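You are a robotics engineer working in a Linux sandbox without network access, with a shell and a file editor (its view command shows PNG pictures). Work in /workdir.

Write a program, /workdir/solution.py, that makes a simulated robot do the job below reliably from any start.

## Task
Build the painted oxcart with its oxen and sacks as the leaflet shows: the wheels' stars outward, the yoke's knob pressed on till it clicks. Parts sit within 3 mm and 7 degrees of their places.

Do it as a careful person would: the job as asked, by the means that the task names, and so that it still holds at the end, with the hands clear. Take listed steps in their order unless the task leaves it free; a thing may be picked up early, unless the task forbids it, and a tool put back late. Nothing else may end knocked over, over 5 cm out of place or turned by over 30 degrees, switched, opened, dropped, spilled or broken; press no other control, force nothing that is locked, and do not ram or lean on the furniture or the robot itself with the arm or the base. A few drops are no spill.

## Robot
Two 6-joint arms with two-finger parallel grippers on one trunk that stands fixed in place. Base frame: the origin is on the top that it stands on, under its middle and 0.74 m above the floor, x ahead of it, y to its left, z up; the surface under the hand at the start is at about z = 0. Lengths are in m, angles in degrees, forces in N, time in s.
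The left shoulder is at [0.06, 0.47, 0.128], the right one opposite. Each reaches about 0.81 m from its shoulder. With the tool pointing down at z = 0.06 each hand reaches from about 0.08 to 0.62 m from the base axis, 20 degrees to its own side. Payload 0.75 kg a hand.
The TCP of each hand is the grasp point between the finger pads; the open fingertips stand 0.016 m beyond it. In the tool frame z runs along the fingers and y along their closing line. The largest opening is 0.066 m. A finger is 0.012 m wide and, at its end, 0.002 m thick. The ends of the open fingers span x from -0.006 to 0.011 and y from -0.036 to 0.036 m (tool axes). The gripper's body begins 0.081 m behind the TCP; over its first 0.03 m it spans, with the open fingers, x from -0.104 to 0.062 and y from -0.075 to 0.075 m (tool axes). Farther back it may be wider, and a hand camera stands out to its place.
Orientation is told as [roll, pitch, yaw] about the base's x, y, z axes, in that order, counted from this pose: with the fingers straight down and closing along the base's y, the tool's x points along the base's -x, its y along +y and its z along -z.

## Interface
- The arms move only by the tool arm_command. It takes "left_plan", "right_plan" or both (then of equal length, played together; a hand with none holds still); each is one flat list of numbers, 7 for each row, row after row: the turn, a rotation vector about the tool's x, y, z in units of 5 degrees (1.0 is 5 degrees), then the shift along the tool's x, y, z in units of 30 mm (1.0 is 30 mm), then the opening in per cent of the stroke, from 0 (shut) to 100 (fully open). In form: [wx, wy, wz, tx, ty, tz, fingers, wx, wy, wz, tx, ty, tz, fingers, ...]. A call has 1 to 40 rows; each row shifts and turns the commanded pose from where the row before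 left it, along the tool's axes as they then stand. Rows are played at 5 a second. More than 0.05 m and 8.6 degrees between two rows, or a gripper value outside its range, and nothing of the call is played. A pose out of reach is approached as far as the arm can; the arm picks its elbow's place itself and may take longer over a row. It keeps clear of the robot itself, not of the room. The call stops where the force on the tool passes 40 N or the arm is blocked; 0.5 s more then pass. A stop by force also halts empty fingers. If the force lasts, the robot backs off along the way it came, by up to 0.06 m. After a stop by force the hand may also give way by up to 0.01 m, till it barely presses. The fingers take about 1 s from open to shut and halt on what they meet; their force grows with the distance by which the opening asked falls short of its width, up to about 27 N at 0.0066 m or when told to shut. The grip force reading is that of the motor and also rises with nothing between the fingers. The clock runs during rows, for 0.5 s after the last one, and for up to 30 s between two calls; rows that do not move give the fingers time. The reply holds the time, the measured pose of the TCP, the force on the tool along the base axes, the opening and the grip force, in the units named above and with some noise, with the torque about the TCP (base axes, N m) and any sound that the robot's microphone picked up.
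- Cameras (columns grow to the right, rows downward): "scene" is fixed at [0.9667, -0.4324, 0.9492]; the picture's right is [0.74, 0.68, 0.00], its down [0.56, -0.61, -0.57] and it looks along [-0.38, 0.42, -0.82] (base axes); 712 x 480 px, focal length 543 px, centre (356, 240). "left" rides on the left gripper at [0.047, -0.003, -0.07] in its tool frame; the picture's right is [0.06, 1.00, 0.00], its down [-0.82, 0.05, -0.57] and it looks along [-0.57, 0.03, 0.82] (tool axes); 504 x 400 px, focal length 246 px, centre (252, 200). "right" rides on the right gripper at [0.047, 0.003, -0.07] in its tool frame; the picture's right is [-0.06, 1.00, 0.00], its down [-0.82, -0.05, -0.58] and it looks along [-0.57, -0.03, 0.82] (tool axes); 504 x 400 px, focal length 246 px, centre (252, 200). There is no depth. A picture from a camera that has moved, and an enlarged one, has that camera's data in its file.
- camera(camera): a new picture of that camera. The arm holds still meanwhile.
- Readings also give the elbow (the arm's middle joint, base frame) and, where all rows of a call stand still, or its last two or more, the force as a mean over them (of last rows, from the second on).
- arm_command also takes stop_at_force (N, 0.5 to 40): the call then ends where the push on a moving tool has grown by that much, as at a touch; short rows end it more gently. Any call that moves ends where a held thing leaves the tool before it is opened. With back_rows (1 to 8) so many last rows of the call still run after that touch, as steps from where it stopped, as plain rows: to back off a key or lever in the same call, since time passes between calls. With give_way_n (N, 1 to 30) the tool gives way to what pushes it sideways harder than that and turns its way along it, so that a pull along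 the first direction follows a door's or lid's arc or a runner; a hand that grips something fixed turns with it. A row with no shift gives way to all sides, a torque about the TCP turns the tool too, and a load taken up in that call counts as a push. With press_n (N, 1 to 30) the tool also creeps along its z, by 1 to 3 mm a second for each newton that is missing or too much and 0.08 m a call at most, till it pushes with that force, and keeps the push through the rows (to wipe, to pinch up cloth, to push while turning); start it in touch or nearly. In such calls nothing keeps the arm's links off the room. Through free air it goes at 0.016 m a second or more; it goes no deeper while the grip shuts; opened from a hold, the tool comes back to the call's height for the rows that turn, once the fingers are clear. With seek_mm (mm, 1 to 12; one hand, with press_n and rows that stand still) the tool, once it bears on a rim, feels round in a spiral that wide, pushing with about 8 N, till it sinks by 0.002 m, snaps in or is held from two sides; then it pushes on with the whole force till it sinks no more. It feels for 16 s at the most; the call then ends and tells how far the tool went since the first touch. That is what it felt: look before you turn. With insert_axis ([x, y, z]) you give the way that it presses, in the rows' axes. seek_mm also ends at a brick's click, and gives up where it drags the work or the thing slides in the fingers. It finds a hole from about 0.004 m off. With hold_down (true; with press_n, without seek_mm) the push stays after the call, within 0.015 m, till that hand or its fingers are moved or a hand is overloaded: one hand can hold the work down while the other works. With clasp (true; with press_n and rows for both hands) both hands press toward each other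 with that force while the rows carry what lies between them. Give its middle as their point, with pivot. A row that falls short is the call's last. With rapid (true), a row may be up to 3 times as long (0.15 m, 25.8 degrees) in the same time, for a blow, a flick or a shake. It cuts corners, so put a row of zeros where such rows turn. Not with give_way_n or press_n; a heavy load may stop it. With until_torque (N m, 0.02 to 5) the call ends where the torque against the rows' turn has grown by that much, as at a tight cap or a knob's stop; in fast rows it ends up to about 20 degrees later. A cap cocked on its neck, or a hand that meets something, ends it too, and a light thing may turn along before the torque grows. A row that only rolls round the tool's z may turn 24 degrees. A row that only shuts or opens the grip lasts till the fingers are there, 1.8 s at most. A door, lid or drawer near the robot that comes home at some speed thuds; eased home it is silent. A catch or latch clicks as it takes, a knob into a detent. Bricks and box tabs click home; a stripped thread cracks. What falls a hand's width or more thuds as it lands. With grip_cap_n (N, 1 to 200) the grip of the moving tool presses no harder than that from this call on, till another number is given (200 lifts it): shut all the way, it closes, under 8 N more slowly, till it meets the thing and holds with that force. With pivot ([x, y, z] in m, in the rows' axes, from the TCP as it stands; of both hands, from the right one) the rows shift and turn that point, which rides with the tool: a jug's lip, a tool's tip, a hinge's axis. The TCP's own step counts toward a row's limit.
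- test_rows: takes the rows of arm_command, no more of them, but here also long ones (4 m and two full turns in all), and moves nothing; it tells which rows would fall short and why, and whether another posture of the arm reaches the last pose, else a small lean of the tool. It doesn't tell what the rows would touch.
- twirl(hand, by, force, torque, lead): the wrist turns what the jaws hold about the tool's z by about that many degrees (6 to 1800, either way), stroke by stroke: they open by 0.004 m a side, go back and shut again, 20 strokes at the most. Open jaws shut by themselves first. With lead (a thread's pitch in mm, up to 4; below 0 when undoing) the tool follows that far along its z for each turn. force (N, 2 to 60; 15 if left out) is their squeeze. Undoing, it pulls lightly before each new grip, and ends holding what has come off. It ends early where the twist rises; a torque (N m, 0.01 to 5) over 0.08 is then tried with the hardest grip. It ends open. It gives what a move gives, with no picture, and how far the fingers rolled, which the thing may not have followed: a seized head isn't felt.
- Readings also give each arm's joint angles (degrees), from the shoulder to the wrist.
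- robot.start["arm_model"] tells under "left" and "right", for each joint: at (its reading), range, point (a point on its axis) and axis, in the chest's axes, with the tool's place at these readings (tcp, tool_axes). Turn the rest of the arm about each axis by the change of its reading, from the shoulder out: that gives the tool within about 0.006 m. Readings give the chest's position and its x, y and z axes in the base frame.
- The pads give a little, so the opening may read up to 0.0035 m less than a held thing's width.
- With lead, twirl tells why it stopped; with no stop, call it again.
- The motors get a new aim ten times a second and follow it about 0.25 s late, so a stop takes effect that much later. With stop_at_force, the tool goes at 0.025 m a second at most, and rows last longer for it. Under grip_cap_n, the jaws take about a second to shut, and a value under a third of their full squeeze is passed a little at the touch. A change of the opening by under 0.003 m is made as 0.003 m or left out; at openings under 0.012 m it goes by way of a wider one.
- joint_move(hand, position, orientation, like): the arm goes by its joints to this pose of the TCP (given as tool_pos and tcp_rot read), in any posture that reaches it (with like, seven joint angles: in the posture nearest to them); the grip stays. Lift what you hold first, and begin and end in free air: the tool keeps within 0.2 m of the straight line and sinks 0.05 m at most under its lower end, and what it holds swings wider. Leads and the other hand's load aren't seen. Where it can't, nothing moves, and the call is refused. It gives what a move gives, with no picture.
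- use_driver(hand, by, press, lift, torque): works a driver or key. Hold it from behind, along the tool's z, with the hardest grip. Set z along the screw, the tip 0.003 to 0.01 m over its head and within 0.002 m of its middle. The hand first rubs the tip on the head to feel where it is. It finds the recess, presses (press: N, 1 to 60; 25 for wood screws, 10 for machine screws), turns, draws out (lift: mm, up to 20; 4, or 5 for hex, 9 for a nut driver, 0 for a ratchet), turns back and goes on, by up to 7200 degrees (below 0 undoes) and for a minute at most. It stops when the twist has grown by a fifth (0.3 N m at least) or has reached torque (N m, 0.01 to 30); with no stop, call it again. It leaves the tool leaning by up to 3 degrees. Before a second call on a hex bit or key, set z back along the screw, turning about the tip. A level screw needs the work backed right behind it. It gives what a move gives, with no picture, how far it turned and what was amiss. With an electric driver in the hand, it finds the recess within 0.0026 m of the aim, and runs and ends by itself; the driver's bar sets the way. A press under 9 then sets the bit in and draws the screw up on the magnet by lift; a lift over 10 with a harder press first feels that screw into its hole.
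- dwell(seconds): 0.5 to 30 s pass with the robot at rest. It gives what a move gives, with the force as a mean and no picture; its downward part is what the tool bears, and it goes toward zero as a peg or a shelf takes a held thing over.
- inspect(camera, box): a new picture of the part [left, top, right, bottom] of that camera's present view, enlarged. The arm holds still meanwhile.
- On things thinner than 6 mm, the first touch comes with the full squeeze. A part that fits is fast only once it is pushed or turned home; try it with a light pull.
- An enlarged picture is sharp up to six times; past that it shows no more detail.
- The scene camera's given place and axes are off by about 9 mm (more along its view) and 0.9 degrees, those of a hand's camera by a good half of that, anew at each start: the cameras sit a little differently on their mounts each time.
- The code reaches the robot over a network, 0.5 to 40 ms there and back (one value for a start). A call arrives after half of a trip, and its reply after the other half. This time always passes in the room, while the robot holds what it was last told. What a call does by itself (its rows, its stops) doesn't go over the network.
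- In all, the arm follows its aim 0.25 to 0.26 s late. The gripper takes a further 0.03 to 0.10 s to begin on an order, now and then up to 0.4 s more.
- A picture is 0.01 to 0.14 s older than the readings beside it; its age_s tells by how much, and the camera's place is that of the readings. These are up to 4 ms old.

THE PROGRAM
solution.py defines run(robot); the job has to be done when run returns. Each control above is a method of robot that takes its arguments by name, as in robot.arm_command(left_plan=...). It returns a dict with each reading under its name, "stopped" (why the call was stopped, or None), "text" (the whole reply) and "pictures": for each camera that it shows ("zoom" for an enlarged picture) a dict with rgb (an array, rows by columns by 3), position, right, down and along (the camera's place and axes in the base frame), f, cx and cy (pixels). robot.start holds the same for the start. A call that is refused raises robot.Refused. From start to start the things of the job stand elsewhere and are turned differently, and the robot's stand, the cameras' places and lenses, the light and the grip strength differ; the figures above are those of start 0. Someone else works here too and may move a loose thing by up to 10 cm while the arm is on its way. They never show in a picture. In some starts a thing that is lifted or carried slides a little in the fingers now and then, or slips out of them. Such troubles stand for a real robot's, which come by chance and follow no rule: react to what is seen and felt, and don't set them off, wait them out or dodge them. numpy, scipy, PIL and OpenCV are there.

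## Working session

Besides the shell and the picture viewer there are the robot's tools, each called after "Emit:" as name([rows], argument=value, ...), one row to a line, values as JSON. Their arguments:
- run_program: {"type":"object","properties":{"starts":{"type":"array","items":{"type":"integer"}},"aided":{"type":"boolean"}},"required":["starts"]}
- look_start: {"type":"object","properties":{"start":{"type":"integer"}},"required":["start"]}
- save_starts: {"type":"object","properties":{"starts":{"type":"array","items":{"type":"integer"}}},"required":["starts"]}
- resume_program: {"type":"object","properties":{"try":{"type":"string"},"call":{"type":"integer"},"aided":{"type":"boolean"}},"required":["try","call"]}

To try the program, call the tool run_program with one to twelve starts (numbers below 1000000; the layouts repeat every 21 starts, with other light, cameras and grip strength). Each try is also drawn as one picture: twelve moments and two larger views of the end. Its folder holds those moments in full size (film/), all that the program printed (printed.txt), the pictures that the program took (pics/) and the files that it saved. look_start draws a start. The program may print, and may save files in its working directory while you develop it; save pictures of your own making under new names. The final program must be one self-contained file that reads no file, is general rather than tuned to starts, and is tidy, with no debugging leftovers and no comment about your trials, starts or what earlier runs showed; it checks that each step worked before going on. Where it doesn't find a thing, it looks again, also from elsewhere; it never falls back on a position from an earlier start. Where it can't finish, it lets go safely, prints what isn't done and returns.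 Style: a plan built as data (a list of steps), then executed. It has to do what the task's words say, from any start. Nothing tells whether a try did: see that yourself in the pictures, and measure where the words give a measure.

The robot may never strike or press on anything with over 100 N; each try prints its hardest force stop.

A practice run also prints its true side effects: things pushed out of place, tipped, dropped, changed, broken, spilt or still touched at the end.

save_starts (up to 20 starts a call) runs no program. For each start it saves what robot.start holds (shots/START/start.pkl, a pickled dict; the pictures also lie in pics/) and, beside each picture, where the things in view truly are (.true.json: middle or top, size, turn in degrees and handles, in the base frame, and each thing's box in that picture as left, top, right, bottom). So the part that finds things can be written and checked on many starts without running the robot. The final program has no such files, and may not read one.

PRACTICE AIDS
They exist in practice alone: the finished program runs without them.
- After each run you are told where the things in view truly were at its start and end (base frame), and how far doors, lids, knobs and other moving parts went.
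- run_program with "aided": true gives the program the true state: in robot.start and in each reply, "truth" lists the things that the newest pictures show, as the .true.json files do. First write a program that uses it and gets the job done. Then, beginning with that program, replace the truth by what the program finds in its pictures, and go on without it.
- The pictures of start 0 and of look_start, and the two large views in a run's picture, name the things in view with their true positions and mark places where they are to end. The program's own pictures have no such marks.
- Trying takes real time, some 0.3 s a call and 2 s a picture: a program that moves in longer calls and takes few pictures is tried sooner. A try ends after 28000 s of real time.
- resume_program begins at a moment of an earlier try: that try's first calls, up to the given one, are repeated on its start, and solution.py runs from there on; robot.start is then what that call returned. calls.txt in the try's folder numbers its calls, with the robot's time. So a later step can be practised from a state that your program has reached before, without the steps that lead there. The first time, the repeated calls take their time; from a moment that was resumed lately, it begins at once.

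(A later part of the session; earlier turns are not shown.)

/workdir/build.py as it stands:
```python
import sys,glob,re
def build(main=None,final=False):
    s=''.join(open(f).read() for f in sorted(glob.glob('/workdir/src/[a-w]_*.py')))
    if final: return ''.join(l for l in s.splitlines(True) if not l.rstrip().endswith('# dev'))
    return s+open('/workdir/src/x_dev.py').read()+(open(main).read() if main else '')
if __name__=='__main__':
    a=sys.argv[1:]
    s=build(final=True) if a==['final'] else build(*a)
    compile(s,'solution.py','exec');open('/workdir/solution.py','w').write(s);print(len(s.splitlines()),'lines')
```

```bash
cd /workdir; cat src/j_work.py src/k_run.py
```

```text
# ---------------------------------------------------------------- carrying out a move

IN_HAND = spread(3, 3, 3, 2, 2, 2)


def offset_from(shop, step, part):
    """How far the part still has to go along the step's way, how far it is beside that, and its angle."""
    goal, way = shop.bed.pose @ step.place, shop.bed.pose[:3, :3] @ step.way
    left = (goal[:3, 3] - part.pose[:3, 3]) @ way
    return left, norm(part.pose[:3, 3] + way * left - goal[:3, 3]), mismatch(part.kind, goal, part.pose)[1]


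def on_its_way(shop, step, part):
    """Whether the part is lined up with a deep seat, or already in it."""
    left, aside, angle = offset_from(shop, step, part)
    return step.depth > 8 * MM and left < step.depth + step.lead + 5 * MM and aside < 5 * MM and angle < 15 * DEG


def perched(shop, step, part):
    """Whether the part stands on its seat, if not yet home."""
    left, aside, angle = offset_from(shop, step, part)
    return abs(left) < 6 * MM and aside < 3.5 * MM and angle < 25 * DEG


class Handling:
    """One arm at work on one part."""

    def __init__(self, shop, move):
        self.shop, self.move, self.arm, self.part, self.step = shop, move, move.arm, move.part, move.step

    def watch(self, doubt):
        """Measure the part together with the tool and the bed."""
        if self.shop.look(self.arm, self.part, doubt).credit(self.part) < 0.3:
            if self.part is not self.arm.held or not self.arm.holds_something():
                self.shop.lose(self.part)
                raise Trouble(f"the {self.part.kind} isn't where it should be")

    def withdraw(self, by):
        start = self.arm.tool.pose
        for share in (0.2, 0.5, 1):
            self.arm.glide(shifted(start, by * share), 5 * MM)

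    def close_on(self):
        """Bring the open jaws round the part, correcting by looks on the way, and shut them."""
        arm, part, pick = self.arm, self.part, self.move.pick
        grip = self.move.grip if part.carrier else inv(part.pose) @ pick.tool
        arm.opening = pick.opening
        self.shop.travel(arm, shifted(part.pose @ grip, pick.way_out * STAND_OFF))
        for share in (0.7, 0.4, 0.15, 0):
            if share in (0.7, 0.15):
                self.watch(FREE)
                distance, angle = gap_between(part.pose @ grip, pick.tool)
                if distance > 0.015 or angle > 15 * DEG:
                    raise Trouble(f"the {part.kind} lies otherwise than it seemed")
            arm.glide(shifted(part.pose @ grip, pick.way_out * STAND_OFF * share), 6 * MM)
            arm.way_out = pick.way_out * STAND_OFF * (1 - share)
        arm.settle(part.pose @ grip)
        miss = carry(inv(arm.tool.pose) @ part.pose @ grip, PINCH) - PINCH
        arm.grip(0)
        note("grasp miss", miss / MM, "width", arm.width / MM, self.move.width / MM)  # dev
        if not arm.holds_something() or abs(arm.width - self.move.width - 2 * MM) > 10 * MM:
            arm.grip(pick.opening)
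            raise Trouble(f"the jaws didn't get hold of the {part.kind}")
        arm.held, part.carrier, part.local = part, arm.tool, shifted(inv(self.move.grip), miss * [1, 0, 1])

    def lift(self):
        """Lift the part clear. If it jams in its rack and the tray comes along, set both down again."""
        shop, arm, part, start = self.shop, self.arm, self.part, self.arm.tool.pose
        skin, heights = carry(part.pose, part.shape.skin(4 * MM)), LIFT + np.arange(4) * 0.015
        room = clearance(skin + np.multiply.outer(heights, EZ)[:, None], shop.around(part), 5 * MM).min(1)
        foot = skin[skin[:, 2].argmin()]
        trays = {tray: shop.seen_at(tray, foot) for tray in shop.floors[1:] if part.kind in RACKED and floor_height(part.middle, [tray])}
        for height in (0.007, 0.014, 0.023, heights[room.argmax()]):
            arm.glide(shifted(start, EZ * height), 5 * MM)
            note("  lift", (arm.tool.pose - start)[:3, 3] / MM, [round(norm(shop.seen_at(tray, foot) - was) / MM, 1) for tray, was in trays.items()])  # dev
            if any(norm(shop.seen_at(tray, foot) - was) > 5 * MM for tray, was in trays.items()):
                arm.settle(start)
                self.let_go(self.move.pick)
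                raise Trouble(f"the {part.kind} jams in its rack")

    def let_go(self, stance):
        arm = self.arm
        arm.relax()
        self.part.ride_on(None)
        arm.held, arm.way_out = None, stance.way_out * STAND_OFF
        arm.grip(stance.opening)
        self.withdraw(arm.way_out)
        arm.way_out = None

    def take(self):
        arm, part = self.arm, self.part
        self.close_on()
        if not (self.step and on_its_way(self.shop, self.step, part)):
            self.lift()
        arm.way_out = None
        self.watch(FREE)
        note("in hand", twist_between(inv(self.move.grip), part.local) / TWIST_UNITS)  # dev

    def hand_over(self):
        arm, put = self.arm, self.move.put
        self.shop.travel(arm, put.tool)
        arm.settle(put.tool, 3 * MM)
        taking = Handling(self.shop, self.move.receiver)
        taking.close_on()
        arm.held = taking.arm.way_out = None
        arm.grip(put.opening)
        self.withdraw(put.way_out * STAND_OFF)
        self.shop.park(arm)
        taking.watch(FREE)


class Fitting(Handling):
    """Sets a held part in its place."""

    def __init__(self, shop, move):
        super().__init__(shop, move)
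        self.goal = Frame(inv(shop.bed.pose) @ move.put.tool @ inv(move.grip), shop.bed)

    @property
    def way(self):
        return self.shop.bed.pose[:3, :3] @ self.step.way

    def aim(self, back, aside=0.0):
        """The tool pose that holds the part this far before its place."""
        tool = shifted(self.goal.pose, aside - self.way * back) @ inv(self.part.local)
        if self.arm.joints(tool)[1] > LONGEST_SPAN + 4 * MM:
            raise Trouble(f"the {self.part.kind} can't be set in from this grip")
        return tool

    def watch(self, doubt):
        super().watch(doubt)
        if self.arm.held and room_for(self.aim(0)[None], self.arm.width, self.shop.around(self.part))[0] < -3.5 * MM:
            raise Trouble(f"the {self.part.kind} has shifted in the fingers, which would be in the way")

    def to_go(self):
        return (self.goal.pose[:3, 3] - self.part.pose[:3, 3]) @ self.way

    def off_line(self):
        return self.part.pose[:3, 3] + self.way * self.to_go() - self.goal.pose[:3, 3]

    def tilt(self):
        return twist_between(self.goal.pose, self.part.pose)[:3]

    def feed(self, until, snag, aside):
        """Go in by steps till the part is that near or goes no further; line it up well before where it may snag."""
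        stalls, pauses = 0, 3
        for _ in range(50):
            left, bearing = self.to_go(), self.way[2] > -0.9 or self.arm.force[2] > 6.5
            if left < until + 0.5 * MM or stalls >= (2 if left < 2.5 * MM else 3 if bearing else 5):
                return
            stride = np.clip(min(abs(left - snag), left) / 2, 2 * MM, 12 * MM if left > snag else 8 * MM)
            pause = pauses > 0 and MM < left - snag < 5 * MM and norm(self.off_line() - aside) > 0.8 * MM
            back = left - 0.4 * MM if pause else max(left - stride, until - 0.3 * MM) - 1.5 * MM * min(stalls, 2)
            gain = 0.5 if back > self.step.depth else LIFTING_JOINTS * 0.4 * (stalls > 1 and not bearing)
            self.arm.glide(self.aim(back, aside * (left > snag - 3 * MM)), 3 * MM, gain)
            self.arm.way_out = self.way * min(self.to_go() - self.step.depth - self.step.lead, 0)
            stalls, pauses = stalls + 1 if left - self.to_go() < 0.5 * MM and not pause else 0, pauses - pause
            note("  feed", self.to_go() / MM, self.off_line() / MM, self.tilt() / DEG)  # dev

    def insert(self):
        """Feed the part in; where it catches, draw it back and try again a little to one side."""
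        arm, part, depth = self.arm, self.part, self.step.depth
        across, (aside, drift), snag = np.linalg.svd(self.way[None])[2][1:], np.zeros((2, 3)), depth
        self.feed(depth + 7 * MM, snag, aside)
        self.watch(IN_HAND)
        for attempt in range(1, 13):
            for until in [depth - 7 * MM] * int(self.to_go() > depth - 5 * MM > 0.025) + [0]:
                self.feed(until, snag, aside)
                self.watch(IN_HAND)
                dip = np.cross(self.way, self.tilt())
                skew = norm(dip) * part.shape.radius * (depth > 0.03)
                beside = part.kind in SNUG and depth > 0 and norm(self.off_line()) > 5 * MM
                caught = beside or self.to_go() + skew > max(depth - 3.5 * MM, 3 * MM)
                if caught:
                    break
            note("try", attempt, self.to_go() / MM, self.off_line() / MM, self.tilt() / DEG, "in hand", twist_between(inv(self.move.grip), self.part.local) / TWIST_UNITS)  # dev
            if not caught and self.is_home(attempt):
                return
            aside = 0.4 * MM * (attempt - 1) ** 0.5 * np.array([np.cos(2.4 * attempt), np.sin(2.4 * attempt)]) @ across
            if caught and part.kind in PANELS and norm(dip) > 1.5 * DEG:
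                drift = drift + 1.1 * MM * unit(dip)
            aside, snag = aside + drift * caught, depth if caught or depth < 8 * MM or attempt % 3 == 0 else self.to_go()
            back = snag + 6 * MM + skew * caught
            arm.glide(shifted(arm.tool.pose, self.way * (self.to_go() - back)), 3 * MM, 0)
            arm.glide(self.aim(back, aside), 3 * MM, 0.4 * (back > depth))
        raise Trouble(f"the {part.kind} doesn't go in")

    def is_home(self, attempt):
        """Whether the part may be let go; one that is well in an upright seat drops the last bit by itself."""
        if not self.step.depth:
            return self.step.name == "a free place" or norm(self.off_line()) < (0.8 + 0.2 * attempt) * MM
        if self.part.kind == "wheel":
            return self.to_go() < (0.7 + 0.2 * attempt) * MM
        return self.to_go() < min((2 + 2 * attempt) * MM, max(8 * MM, 0.35 * self.step.depth))

    def set_in(self):
        arm, part, step = self.arm, self.part, self.step
        if not on_its_way(self.shop, step, part) or norm(self.tilt()) > 20 * DEG:
            self.shop.travel(arm, self.aim(step.depth + step.lead))
            self.watch(IN_HAND)
            arm.settle(self.aim(step.depth + step.lead), 2 * MM, 2)
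        self.insert()
        self.let_go(self.move.put)
        if part.kind in OXEN + SNUG and step.depth:
            part.pose = nearest_twin(part.kind, self.shop.bed.pose @ step.place, part.pose)
        self.watch(IN_HAND)
        note("left at", twist_between(nearest_twin(part.kind, step.place, self.goal.local), inv(self.shop.bed.pose) @ part.pose) / TWIST_UNITS)  # dev

    def wedges_stakes(self):
        """Whether the panel has slipped out of a groove and forces its stakes apart."""
        shop, part = self.shop, self.part
        pictures = [shop.shoot(self.arm.hand), shop.shoot("scene", part.middle, part.shape.radius + 0.012)]
        stakes = sorted((body for body in shop.things if body.kind == "stake"), key=lambda body: norm(body.middle - part.middle))[:2]
        trials = [Body("stake", stake.pose) for stake in stakes]
        for stake, trial in zip(stakes, trials):
            fit(shop.sights(pictures, [trial]), {trial: spread(4, 4, 1, 0.7, 0.7, 2)}, shop.in_sight(stake), (4, 2.5, 1.5))
        upright, seen = (norm(carry(a.pose, 0.05 * EZ) - carry(b.pose, 0.05 * EZ)) for a, b in (stakes, trials))
        if seen - upright > 2 * MM: note("! spread", (seen - upright) / MM)  # dev
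        return seen - upright > 3.3 * MM

    def take_out(self):
        self.move = self.move._replace(pick=self.move.put._replace(tool=self.part.pose @ self.move.grip))
        self.close_on()
        self.withdraw(-self.way * (self.step.depth + self.step.lead))
        self.arm.way_out = None
        self.watch(FREE)


class Stabling(Fitting):
    """Sets a held ox in its tight, shallow pocket."""

    def insert(self):
        """Let the lowest corner of the base in, then slide it into the pocket's corner."""
        entry, depth, no_offset = self.goal.local, self.step.depth, np.zeros(3)
        toward = np.sign(entry[:3, 2]) * [1, 1, 0]
        for turn, wider in ((0, 0), (0, 1.5), (1.5, 1), (-1.5, 1)):
            start = self.goal.local = nudged(entry, np.r_[EZ * turn * DEG, -toward * wider * MM])
            self.feed(depth + 7 * MM, depth, no_offset)
            self.watch(IN_HAND)
            self.feed(2.2 * MM, depth, no_offset)
            for slide in (2, 4, 5.5 + wider):
                self.goal.local = shifted(start, toward * slide * MM)
                self.arm.glide(self.aim(2.2 * MM), 3 * MM, 0)
                note("  slide", self.to_go() / MM, self.off_line() / MM, self.tilt() / DEG, self.arm.force)  # dev
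            self.feed(0.5 * MM, depth, no_offset)
            self.watch(IN_HAND)
            lowest = carry(inv(self.shop.bed.pose @ self.step.place) @ self.part.pose, self.part.shape.points)[:, 2].min()
            note("try", turn, lowest / MM, self.off_line() / MM, self.tilt() / DEG, "in hand", twist_between(inv(self.move.grip), self.part.local) / TWIST_UNITS, toward)  # dev
            if lowest < 3.3 * MM:
                return
            self.withdraw(EZ * 0.012)
        raise Trouble(f"the {self.part.kind} doesn't go in")


class Pressing(Handling):
    """Presses a part home with a flat of the fingers."""

    def flat(self):
        return (self.arm.tool.pose @ self.move.grip)[:3, 3]

    def off_top(self):
        return self.flat() - carry(self.part.pose, EZ * self.part.shape.points[:, 2].max())

    def aim(self, height):
        """The tool pose that has the flat this high over the part."""
        tool = self.move.pick.tool
        return shifted(tool, self.flat() - self.off_top() + EZ * height - (tool @ self.move.grip)[:3, 3])

    def touch(self):
        arm = self.arm
        arm.opening = self.move.pick.opening
        self.shop.travel(arm, self.aim(LIFT))
        arm.way_out = LIFT * EZ
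        for height in np.array([20, 12, 6, 3, 1]) * MM:
            if height in (20 * MM, 6 * MM):
                self.watch(IN_HAND / 25)
            arm.glide(self.aim(min(height, self.off_top()[2] - 0.3 * MM)), 3 * MM, 0.5 * (height > 2 * MM))
            note("  touch", self.off_top() / MM)  # dev

    def press(self):
        """Bear down harder and harder till it clicks. A part that is pushed askew jams, so steer against any drift."""
        arm = self.arm
        self.touch()
        start = self.flat()
        for stroke in range(36):
            if arm.clicked or norm(self.off_top()) > 12 * MM:
                break
            start = self.flat() if arm.force[2] < 9 else start
            rocking = max(stroke - 18, 0) * 0.12 * MM * rot(EZ * 0.8 * stroke)[0]
            steering = (start + rocking - self.flat()) * [1, 1, 0] * 40 * np.clip(arm.force[2] - 8, 0, 25)
            arm.bear(steering - EZ * np.clip(33 - arm.force[2], -3, 3), self.flat())
            note("  press", self.off_top() / MM, arm.force)  # dev
        note("! pressed", stroke, arm.clicked, self.off_top() / MM, arm.force)  # dev
        arm.relax()
        self.withdraw(arm.way_out)
        arm.way_out = None


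# ---------------------------------------------------------------- working through the plan

# How far from its place a part may seem to be: mm along and across its way, and degrees.
# An ox with one end on its pocket's rim leans by 4 degrees.
ALLOWED = {"sack": (4, 1.8, 6.5), **dict.fromkeys(OXEN, (2.6, 3, 3.2))}


class Builder:
    TRIES = 30

    def __init__(self, robot):
        self.shop = Workshop(robot)
        self.planner, self.arms = Planner(self.shop), list(self.shop.arms.values())
        self.placed, self.pushes, self.troubled = {}, Counter(), False

    def open_steps(self):
        return [step for step in PLAN if step.name not in self.placed or self.placed[step.name].carrier is not self.shop.bed]

    def sits(self, step, part, slack=0.0):
        left, aside, angle = offset_from(self.shop, step, part)
        if part.kind == "knob":
            return perched(self.shop, step, part) and any(arm.clicked for arm in self.arms)
        along, across, lean = ALLOWED.get(part.kind, (2.6, 3, 6.5))
        return abs(left) < along * MM and aside < across * MM + slack and angle < lean * DEG

    def tick_off(self, step):
        """Count the step as done if a part of its kind sits in its place."""
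        for part in self.shop.loose_parts():
            if part.kind == step.kind and self.sits(step, part):
                part.ride_on(self.shop.bed)
                part.local = step.place if part.kind in SNUG else part.local
                self.placed = {name: other for name, other in self.placed.items() if other is not part}
                self.placed[step.name], self.planner.tried, self.planner.detours = part, [], 0
                return True
        return False

    def slide(self, body, trouble):
        """Slide the body with the shut fingertips if that lessens the trouble, following it in the pictures."""
        push = self.planner.next_push(body, trouble) if self.pushes[body, len(self.placed)] < 5 else None
        if push is None:
            return False
        self.pushes[body, len(self.placed)] += 1
        shop, arm, stance, way, limit = self.shop, push.arm, push.stance, unit(push.by), trouble() + 2
        note("! push", body.kind, arm.hand, push.point / MM, push.by / MM, push.cost, stance.tool[:3, 2], stance.tool[:3, 1])  # dev
        arm.opening, touch = 0.0, Frame(inv(body.pose) @ stance.tool, body)
        shop.travel(arm, shifted(stance.tool, stance.way_out * STAND_OFF))
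        shop.look(arm)
        start, goal, asked = touch.pose, carry(body.pose, push.point) + push.by, 0.0
        for share in (0.5, 0.2, 0):
            arm.glide(shifted(start, stance.way_out * STAND_OFF * share))
        arm.way_out, left = stance.way_out * STAND_OFF - way * 0.015, norm(push.by)
        while left > 2 * MM and asked < norm(push.by) - left + 0.05 and (body is shop.bed or trouble() < limit):
            asked += min(0.01, left / 2 + MM)
            arm.glide(shifted(start, way * asked), 4 * MM, 0)
            if not shop.track(body, shop.overview(body)):
                raise Trouble(f"the {body.kind} can't be followed")
            before, left = left, (goal - carry(body.pose, push.point)) @ way
            note("  push", asked / MM, (arm.tool.pose[:3, 3] - start[:3, 3]) / MM, left / MM, twist_between(shop.homes[body], body.pose)[2:5] / TWIST_UNITS[2:5])  # dev
            if asked > 0.025 and before - left < MM and arm.force @ way < -18:
                note("! blocked")  # dev
                self.pushes[body, len(self.placed)] += 2
                break
        self.back_out(arm)
        return True

    def make_room(self):
        """Ease the leaflet back and out from under the arms, and draw the bed within easy reach."""
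        bed, leaflet = self.shop.bed, self.shop.leaflet
        farthest = min(-0.033, self.shop.leaflet_shift()[:, 0].min())

        def leaflet_in_the_way():
            aside, too_far = max(abs(leaflet.middle[1]) - 0.03, 0), max(farthest - self.shop.leaflet_shift()[:, 0].min(), 0)
            return 2500 * too_far + 90 * leaflet.pose[0, 3] + 70 * aside + 100 * leaflet.pose[1, 0] ** 2

        def bed_out_of_reach():
            far = max(bed.pose[0, 3] - 0.4, 0)
            return 120 * far + 800 * far ** 2 + (400 + 12000 * far) * bed.pose[1, 3] ** 2 + 40 * bed.pose[1, 0] ** 2

        return (self.slide(leaflet, leaflet_in_the_way) or any(map(self.widen_lane, self.shop.floors[1:]))
                or self.slide(bed, bed_out_of_reach))

    def widen_lane(self, tray):
        """Ease a tray that hems the bed in a little outward, with all that lies on it."""
        def hemming():
            too_far = max(gap_between(self.shop.homes[tray], tray.pose)[0] - 0.035, 0)
            return 2000 * too_far + 150 * max(0.28 - abs(tray.pose[1, 3]), 0)

        load = [part for part in self.shop.loose_parts() if floor_height(part.middle, [tray])]
        for part in load:
            part.ride_on(tray)
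        try:
            return self.slide(tray, hemming)
        finally:
            for part in load:
                part.ride_on(None)

    def bring_bed_nearer(self, awkwardness):
        """Slide the bed to where the work is less awkward; a loaded one less readily, as the sacks creep."""
        return awkwardness() > (6 if "front sack" in self.placed else 4) and self.slide(self.shop.bed, awkwardness)

    def put_leaflet_back(self):
        shop = self.shop
        return norm(shop.leaflet_shift()).max() > 0.044 and self.slide(shop.leaflet, lambda: 1000 * norm(shop.leaflet_shift()).max())

    def back_out(self, arm):
        by, arm.way_out = arm.way_out, None
        if by is not None:
            arm.relax()
            arm.glide(shifted(arm.tool.pose, by), 5 * MM, 0)

    def recover(self):
        """Get the hands out of the work, and look for what has fallen from them."""
        for arm in self.arms:
            if arm.held and not arm.holds_something():
                self.shop.lose(arm.held)
            self.back_out(arm)
        if self.shop.lost:
            self.shop.search()
        self.shop.review()

    def carry_out(self, move, step=None):
        """Take the move's part, or give it up if it is in the hand."""
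        if move.arm is None:
            raise Trouble("there is no way to move the part")
        note("STEP", "PUT" if move.arm.held else "GET", step and step.name, "HAND" if move.receiver else "" if move.step is step else "STOP " + move.part.kind, move.arm.hand[0].upper(), move.cost, "z", move.put.tool[:3, 2], "x", move.put.tool[:3, 0])  # dev
        self.planner.tried.append((move.put if move.arm.held else move.pick).tool)
        if not move.arm.held:
            for arm in self.arms:
                arm.clicked &= move.part.kind != "knob"
            Handling(self.shop, move).take()
            return True
        self.planner.detours += move.step is not step
        if move.receiver:
            Handling(self.shop, move).hand_over()
        elif move.step is step:
            self.set_in(move)
        else:
            Fitting(self.shop, move).set_in()
        return True

    def set_in(self, move):
        fitting = (Stabling if move.part.kind in OXEN else Fitting)(self.shop, move)
        fitting.set_in()
        if move.part.kind in PANELS and len(self.planner.tried) < 9 and fitting.wedges_stakes():
            fitting.take_out()
        elif not self.sits(move.step, move.part):
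            self.measure(move.part, IN_HAND)

    def measure(self, part, doubt):
        """Have a good look at a part on the bed."""
        top, near = carry(part.pose, EZ * part.shape.points[:, 2].max()), self.planner.nearer_arm(part)
        for distance, arm in itertools.product((0.15, 0.22), (near, self.shop.other(near))):
            if self.shop.view(arm, top, distance):
                return Handling(self.shop, Move(0, arm, part)).watch(doubt)

    def press_home(self, knob, step):
        planner = self.planner
        if self.bring_bed_nearer(lambda: min(planner.next_press(knob).cost, 30)):
            return True
        move = planner.next_press(knob)
        if move.arm is None:
            raise Trouble("the knob is out of reach")
        note("STEP PRESS knob", move.arm.hand, move.cost, move.arm.joints(move.pick.tool)[1] * 1000, "z", move.pick.tool[:3, 2])  # dev
        planner.tried.append(move.pick.tool)
        try:
            Pressing(self.shop, move).press()
        finally:
            if move.arm.clicked:
                knob.pose = self.shop.bed.pose @ step.place
        return True

    def advance(self, step):
        """Do the next thing that the step needs; returns whether there was one."""
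        shop, planner, carrying = self.shop, self.planner, any(arm.held for arm in self.arms)
        if not carrying and self.open_steps()[:1] == [step]:
            shop.review()
            self.tick_off(step)
        if self.open_steps()[:1] != [step]:
            return False
        parts = planner.parts_for(self.open_steps())
        if not parts:
            raise Trouble(f"no {step.kind} is to be seen")
        dump(f"at{DEV['calls']}", shop, self)  # dev
        if not carrying and parts[0].kind == step.kind:
            if step.kind == "knob" and perched(shop, step, parts[0]):
                return self.press_home(parts[0], step)
            if not self.placed and self.make_room():
                return True
            if planner.easiest_put(step, parts[0]).cost > 12 and (clearing := planner.clear_lane()).arm:
                return self.carry_out(clearing, step)
            if self.bring_bed_nearer(lambda: planner.easiest_put(step, parts[0]).cost):
                return True
        return self.carry_out(planner.next_move(step, parts), step)

    def empty_hands(self):
        return any(self.carry_out(self.planner.set_aside(arm.held)) for arm in self.arms if arm.held)

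    def stand_back(self):
        self.shop.park(*self.arms)
        self.shop.review()

    def check_sacks(self):
        """Measure the sacks anew; one that has crept from its place counts as not done."""
        self.shop.review()
        for step in PLAN:
            sack = self.placed[step.name]
            if step.kind == "sack" and sack.carrier is self.shop.bed:
                self.measure(sack, spread(1, 1, 1, 5, 5, 0.5))
                note("! sack", sack.local[:3, 3] / MM)  # dev
                if not self.sits(step, sack, 0.25 * MM):
                    sack.ride_on(None)

    def keep_at(self, name, action, *arguments):
        """Repeat an action till it has nothing more to do, recovering from troubles; returns whether it got there."""
        for _ in range(self.TRIES):
            try:
                if self.troubled:
                    self.recover()
                self.troubled = False
                if not action(*arguments):
                    return True
            except (Trouble, self.shop.robot.Refused) as trouble:
                note("TROUBLE", trouble)  # dev
                if DEV["tr"]: self.troubled = True; DEV["troubles"] = DEV.get("troubles", 0) + 1; assert DEV["troubles"] < 18; continue  # dev
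                print(f"{name}: {trouble}")
                self.troubled = True
        return False

    def build(self):
        """Work through the plan; a step whose part has left its place is taken up again."""
        for _ in range(2 * len(PLAN)):
            if not self.open_steps():
                self.keep_at("last check", self.check_sacks)
                self.keep_at("last check", self.stand_back)
            steps = self.open_steps()
            if not steps or not self.keep_at(steps[0].name, self.advance, steps[0]):
                return


def run(robot):
    builder = Builder(robot)
    if builder.keep_at("looking round", builder.shop.prepare):
        builder.build()
        builder.keep_at("letting go", builder.empty_hands)
        builder.keep_at("leaflet", builder.put_leaflet_back)
        builder.keep_at("standing back", builder.stand_back)
        if norm(builder.shop.leaflet_shift()).max() > 0.05:
            print("Not done: the leaflet isn't back in its place.")
    undone = [step.name for step in builder.open_steps()]
    print(f"Not done: {', '.join(undone)}." if undone else "The oxcart is built.")
```

```bash
cd /workdir; cat src/x_dev.py tmp/e9.py; cut -c1-300 tmp/o1.txt tmp/o2.txt
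```

```text
import pickle,sys,os
np.set_printoptions(precision=2,suppress=True,linewidth=200)
DEV=dict(n=0,calls=0,t=0.0,log=[],truth={},t0=time.time(),out=sys.stdout,tr=None)
def note(*a):
    print(f"[{DEV['calls']} {DEV['t']:.0f}]",*[round(float(v),2) if isinstance(v,(float,np.floating)) else v for v in a],file=DEV['out'],flush=True)
class Spy:
    def __init__(s,r):
        s.r=r;s.start=r.start;s.Refused=r.Refused;DEV['out']=open('out.txt','w');DEV['tr']=open('trace.txt','w')
    def __getattr__(s,k):
        def f(**a):
            r=getattr(s.r,k)(**a);DEV['calls']+=1;DEV['t']=r.get('t',DEV['t'])
            if 'heard' in r['text'] and k!='arm_command':note('HEARD',k,r.get('heard'))
            if r.get('truth'):DEV['truth']=r['truth']
            return r
        return f
    def __getstate__(s):return {}
    def __setstate__(s,d):pass
def trace(arm,r):
    h=arm.hand
    if DEV['tr']:print(DEV['calls'],h,arm.tool.pose[:3,3]/MM,arm.q/DEG,'w',r[h+'_width'],r[h+'_grip_force'],'F',r[h+'_wrist_force'],'b',arm.bias/DEG,r['stopped'] or '',r.get('sound',''),file=DEV['tr'],flush=True)
    odd=[l for l in r['text'].splitlines() if not l.startswith(('t:','left','right','chest','heard','truth'))]
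    if odd and odd!=DEV.get('odd'):DEV['odd']=odd;note('TEXT',str(odd)[:200])
    if r['stopped'] or r.get('sound') or 'heard' in r['text']:note('HEARD',r['stopped'],[l for l in r['text'].splitlines() if 'heard' in l])
def overlay(picture,show,bodies,k=1,g=0.8,count=500):
    im=(255*(picture.rgb/255.)**g).astype(np.uint8)
    if k!=1:im=cv2.resize(im,None,fx=k,fy=k,interpolation=cv2.INTER_CUBIC)
    for b in show:
        s=outline(picture,b,bodies,count) if picture.may_show(b) else None
        if s is None: continue
        u=((picture.project(s[0])[0]+.5)*k-.5).round().astype(int);im[u[:,1],u[:,0]]=(0,255,255)
    return im
def freeze(o,memo):
    """plain-data copy of the model"""
    if isinstance(o,Shape) or isinstance(o,Spy):return None
    if isinstance(o,tuple) and hasattr(o,'_fields'):return {'__nt':type(o).__name__,'v':[freeze(v,memo) for v in o]}
    if isinstance(o,(list,tuple,set)):return type(o)(freeze(v,memo) for v in o) if not isinstance(o,set) else {'__set':[freeze(v,memo) for v in o]}
    if isinstance(o,dict):return {'__d':[(freeze(k,memo),freeze(v,memo)) for k,v in o.items()]}
    if isinstance(o,np.ndarray) and o.dtype==np.uint8 and o.ndim==3:return {'__im':cv2.imencode('.jpg',o,[cv2.IMWRITE_JPEG_QUALITY,96,cv2.IMWRITE_JPEG_SAMPLING_FACTOR,cv2.IMWRITE_JPEG_SAMPLING_FACTOR_444])[1]} if id(o) not in memo.get('skip',()) else None
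    if type(o).__name__ in globals() and hasattr(o,'__dict__'):
        if id(o) not in memo:
            d=memo[id(o)]={'__c':type(o).__name__};d['v']={k:freeze(v,memo) for k,v in o.__dict__.items()}
        return memo[id(o)]
    return o
def thaw(o,memo):
    if isinstance(o,(list,tuple)):return type(o)(thaw(v,memo) for v in o)
    if not isinstance(o,dict):return o
    if '__nt' in o:return globals()[o['__nt']](*thaw(o['v'],memo))
    if '__set' in o:return set(thaw(o['__set'],memo))
    if '__d' in o:return {thaw(k,memo):thaw(v,memo) for k,v in o['__d']}
    if '__im' in o:return cv2.imdecode(o['__im'],1)
    if id(o) not in memo:
        x=memo[id(o)]=object.__new__(globals()[o['__c']]);x.__dict__.update({k:thaw(v,memo) for k,v in o['v'].items()})
        if isinstance(x,Body):x.shape=SHAPES[x.kind]
    return memo[id(o)]
def dump(name,shop,*more):
    if DEV['tr']:pickle.dump(freeze((shop,*more),{'skip':{id(v.rgb) for v in shop.views.values()}}),open(name+'.pkl','wb'))
def load(f):return thaw(pickle.load(open(f,'rb')),{})
def show(shop,arm,pictures,marks,parts,result):
    DEV['n']+=1
    note(f"look{DEV['n']}",arm.hand,'dtool',twist_between(arm.tool_at(arm.q),arm.tool.pose)/TWIST_UNITS,'share',result.share(marks,arm.eye),result.share(marks,shop.scene),*[f"{p.kind} {result.share([p],arm.eye):.2f}/{result.share([p],shop.scene):.2f}" for p in parts])
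    dump(f"look{DEV['n']:03d}",shop,arm,pictures,marks,parts,DEV['truth'])
def resumed(robot,f):
    robot=Spy(robot);shop,b=load(f);shop.robot=robot
    for a in shop.arms.values():a.robot=robot
    return shop,b

_run=run
def run(robot):
    import traceback
    robot=Spy(robot);made=[];init=Builder.__init__
    Builder.__init__=lambda s,r:(made.append(s),init(s,r))[1]
    try:_run(robot)
    except Exception: note('! crash',traceback.format_exc());print(traceback.format_exc()[-300:])
    shop=made[0].shop;dump('end',shop,shop.shoot('scene',shop.bed.middle,.16),DEV['truth']);note('end',time.time()-DEV['t0'])
```

```bash
cd /workdir; python3 - <<'E'
import build,ast,re,collections
s=build.build(final=True)
open('tmp/final.py','w').write(s)
t=ast.parse(s)
words=collections.Counter(re.findall(r'[A-Za-z_]\w*',s))
for n in ast.walk(t):
    if isinstance(n,(ast.FunctionDef,ast.ClassDef)) and words[n.name]<2: print('unused',n.name)
    if isinstance(n,ast.FunctionDef):
        st={x.id for x in ast.walk(n) if isinstance(x,ast.Name) and isinstance(x.ctx,ast.Store)}|{a.arg for a in n.args.args}
        ld={x.id for x in ast.walk(n) if isinstance(x,ast.Name) and isinstance(x.ctx,ast.Load)}
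        if st-ld-{'_','self'}: print(n.name,st-ld-{'_','self'})
ld={x.id for x in ast.walk(t) if isinstance(x,ast.Name) and isinstance(x.ctx,ast.Load)}
for n in t.body:
    if isinstance(n,ast.Assign):
        for x in ast.walk(n):
            if isinstance(x,ast.Name) and isinstance(x.ctx,ast.Store) and x.id not in ld: print('const',x.id)
print(len(s.splitlines()),collections.Counter(len(l)//10*10 for l in s.splitlines() if len(l)>110))
E
awk 'length>125{print FNR": "length}' tmp/final.py | wc -l; cat tmp/o1.txt tmp/o2.txt | cut -c1-200; nproc
```

```text
unused run
2408 Counter({110: 78, 120: 45, 130: 10})
19
2
```

```bash
cd /workdir; cat tmp/all.sh tmp/t3.py; awk 'length>120{print FNR": "$0}' tmp/final.py
```

```text
cd /workdir; (./py $1 0 1 2 3 4 5 6 7 8 9 > tmp/o1.txt 2>&1 & ./py $1 10 11 12 13 14 15 16 17 19 > tmp/o2.txt 2>&1; wait; cat tmp/o1.txt tmp/o2.txt)
from L import *
class B(Builder):
    def __init__(s,shop):
        s.shop=shop;s.planner=Planner(shop);s.arms=s.planner.arms;s.o=''
        shop.leaflet=[b for b in shop.things if b.kind=='leaflet'][0]
        shop.homes={b:b.pose for b in (*shop.floors,shop.leaflet)};s.placed={}
    def slide(s,body,trouble):
        p=s.planner.next_push(body,trouble)
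        if p:body.pose=slid(body,p.point,p.by);s.o+=f' {body.kind.split()[-1][0]}({p.by[0]/MM:.0f},{p.by[1]/MM:.0f})'
        return bool(p)
def sim(shop,steps=PLAN):
    b=B(shop);P=b.planner
    for a in P.arms:a.way_out=None
    for s in steps:
        for k in range(14):
            parts=P.parts_for(PLAN[[t.name for t in PLAN].index(s.name):])
            if not any(a.held for a in P.arms) and parts[0].kind==s.kind:
                if s is PLAN[0] and b.make_room():continue
                c=P.easiest_put(s,parts[0]).cost;at=shop.bed.pose
                if c>12 and (m:=P.clear_lane()).arm and m.step:m.part.pose=shop.bed.pose@m.step.place;b.o+=' clear';continue
                if b.bring_bed_nearer(lambda:P.easiest_put(s,parts[0]).cost):b.o+=f'{s.kind[:3]}{c:.0f}@{at[0,3]*100:.0f},{at[1,3]*100:.0f},{yaw_of(at)/DEG:.0f}';continue
            m=P.next_move(s,parts)
            if m.arm is None:
                b.o+=f' [{s.name}:X]';shop.things.append(Body(s.kind,s.place,shop.bed))
                for a in P.arms:
                    if a.held:a.held=None;b.o+='held'
                shop.things.remove(parts[0])
                break
            if m.receiver and m.arm.held:b.o+=f' H{m.cost:.0f}';m.arm.held=None;m=m.receiver
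            if not m.arm.held:m.arm.held=m.part;m.part.carrier=m.arm.tool;m.part.local=inv(m.grip);m.arm.width=m.width-MM;c0=m.pick.cost;continue
            m.arm.held=m.part.carrier=None;m.part.pose=shop.bed.pose@m.step.place
            if m.step is not s or m.cost+c0>6:b.o+=f" {m.part.kind[:3]}{m.arm.hand[0].upper()}{c0:.0f}+{m.put.cost:.0f}"+('' if m.step is s else '>')
            if m.step is s:m.part.ride_on(shop.bed);b.placed[s.name]=m.part;break
        else:b.o+=' LOOP'
    if steps is PLAN:
        while b.put_leaflet_back():pass
        b.o+=f' lf{norm(shop.leaflet_shift()).max()/MM:.0f}'
    return b.o
if __name__=='__main__':
  for f in sys.argv[1:]:
    t=time.time();print(f,sim(load(f'tmp/lay{f}.pkl')[0]),round(time.time()-t),flush=True)
307:         rows = np.flatnonzero(((columns > corners.min(0)[:, None] - far) & (columns < corners.max(0)[:, None] + far)).all(0))
396:     pieces = [("yellow" if i == 2 else "blue", sawn([(s * x, z + h) for x, z in cuts[i:i + 2] for h in (0, 11.85)], 6.5))
862:             result = fit(sights, {trial: spread(lean, lean, 15, 20, 20, 3)}, others, (reach * scale, reach * scale * 0.6))
942:         return np.array([twist_between(here, self.tool_at(self.q, self.offsets + 1e-4 * e)) for e in np.eye(24)]).T / 1e-4
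1089:     elbow = shoulder + UPPER_ARM * np.c_[np.sin(pitch) * np.cos(q[:, 0]), np.sin(pitch) * np.sin(q[:, 0]), np.cos(pitch)]
1090:     points = np.r_[np.linspace(shoulder, elbow, 9)[3:], np.linspace(elbow, tools[:, :3, 3] - WRIST * tools[:, :3, 2], 9)]
1101:     return np.where(clear_of_base & (span < LONGEST_SPAN + slack) & ((q > JOINT_LOW) & (q < JOINT_HIGH)).all(-1), cost, np.inf)
1187:     """Joint angles that lead to the goal's: clear of the things on the way, but with a load low near the table's edge."""
1192:         return np.minimum(room_for(tools, width, bodies, 4, 0.035), clearance(carry_all(tools, load), bodies, 0.03).min(1))
1209:         if cost < best[0] and room.min() > least and (elbow_room(arm, tools[len(path):], bodies)[2:-2] > tightest).all():
1315:                 kind == body.kind and norm(place - middle) < 0.015 + body.shape.radius / 2 for kind, middle in self.false_finds)
1337:         full = [self.find_fixture(Body(f"full {hand} tray"), whole, centre + [0, 0.3 * side, 0.05]) for hand, side in SIDE.items()]
1338:         fit(self.sights([whole], self.things), {**dict.fromkeys(self.things, ON_TABLE), **camera}, self.in_sight(), (15, 10, 6, 4))
1340:         racked = [Body(kind, place, tray) for side, tray in zip(SIDE.values(), trays) for kind, place in racked_parts(-side)]
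1343:         sights = self.sights([self.shoot("scene", body.middle, 0.8 * body.shape.radius) for body in self.floors], self.things)
1373:         pictures, tries = [self.shoot(camera, part.middle, 1.6 * part.shape.radius) for camera in (arm.hand, "scene")], []
1384:         """Look for the lost parts in the seats they were at, from above, and with the hands' cameras all over the table."""
1394:         for (x, y), arm in itertools.product(((0.45, 0.36), (0.48, 0.14), (0.6, 0.34), (0.45, 0.52), (0.34, 0.12)), self.arms.values()):
1463:             tries.append((fit([(picture, floor)], {floor: ON_TABLE}, self.in_sight(), reaches).share([floor]), floor.pose))
1485:         marks = [body for body in self.around(part) if body in self.floors or body.carrier is self.bed and body.kind in SNUG]
1582: ASKEW = {**dict.fromkeys(OXEN, [(turn, 0) for turn in (-10, 10, -20, 20)]), **dict.fromkeys(RACKED, [(0, -3.5), (0, 3.5)]),
1598:     **{hand + " tray": Slide(np.array([0.085, -0.035 * s, 0]), 0.12, [Touch((105, -y * s, 19), s * EY) for y in (3.4, 63.4)])
1658:             shut = [room_for(shift_all(standing_at, lead * share), widths[numbers], others, 2) for share in np.linspace(0, 1, 5)]
1662:                     cost = stance.cost + costs[n] + self.staleness(stance.tool) + (max(3 * MM - room, 0) / (2 * MM)) ** 2
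1671:             return self.options(part, grips_for(part.kind), landings(part.kind, place), [2 * PICK_GAP], LIFT * EZ, askew)
1690:                              picks[arm][n], puts[arm][n], step) for arm in picks for n in picks[arm].keys() & puts[arm].keys())
1769:                         give, take = (Stance(0, tool, wide, -1.7 * tool[:3, 2]) for tool, wide in zip(both, (opening, openings[k])))
1771:                                           picks[giver][n], give, None, Move(0, taker, part, seconds[k], widths[numbers[k]], take)))
1798:         return self.in_the_way(steps[0])[:1] or [part for part in parts if self.nearer_arm(part) is self.nearer_arm(order[0])]
1816:             return self.set_aside(min(neighbours, key=lambda part: norm(part.middle - parts[0].middle) - part.shape.radius))
1817:         best = cheapest(self.paired(part, grips, picks, self.puts(part, grips, step), step) for part, grips, picks in choices)
1833:                                           for arm in puts for stance in puts[arm].values() if stance.tool[2, 2] < -0.33])
1842:         return cheapest(Move(stance.cost + (ways[n][1] / 7) ** 2 + self.staleness(stance.tool), arm, part, ways[n][0][0], pick=stance)
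1844:                         for n, stance in stances(arm, pose()[None], tools, openings, LIFT * EZ, self.shop.around(part)).items())
1850:         hull = np.vstack([carry(inv(now) @ other.pose, other.shape.skin(0.012)) for other in self.shop.around(*standing_by)])
1857:             room = np.array([other.shape.clearance(carry(inv(other.pose) @ place, hull), 0.012).min() for other in standing_by])
1858:             return np.sum(((0.012 - room) / [leeway if other is self.shop.leaflet else 0.005 for other in standing_by]) ** 4)
1865:             found = {arm: list(stances(arm, now[None], tools, np.zeros(len(tools)), way * 0.02, things).values()) for arm in self.arms}
1877:                     best = cheapest([best, Push(costs.min(), arm, body, found[arm][costs.argmin()], point, way * distance)])
1952:         trays = {tray: shop.seen_at(tray, foot) for tray in shop.floors[1:] if part.kind in RACKED and floor_height(part.middle, [tray])}
2058:             aside, snag = aside + drift * caught, depth if caught or depth < 8 * MM or attempt % 3 == 0 else self.to_go()
2088:         stakes = sorted((body for body in shop.things if body.kind == "stake"), key=lambda body: norm(body.middle - part.middle))[:2]
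2091:             fit(shop.sights(pictures, [trial]), {trial: spread(4, 4, 1, 0.7, 0.7, 2)}, shop.in_sight(stake), (4, 2.5, 1.5))
2120:             lowest = carry(inv(self.shop.bed.pose @ self.step.place) @ self.part.pose, self.part.shape.points)[:, 2].min()
2184:         return [step for step in PLAN if step.name not in self.placed or self.placed[step.name].carrier is not self.shop.bed]
2236:             aside, too_far = max(abs(leaflet.middle[1]) - 0.03, 0), max(farthest - self.shop.leaflet_shift()[:, 0].min(), 0)
2267:         return norm(shop.leaflet_shift()).max() > 0.044 and self.slide(shop.leaflet, lambda: 1000 * norm(shop.leaflet_shift()).max())
```

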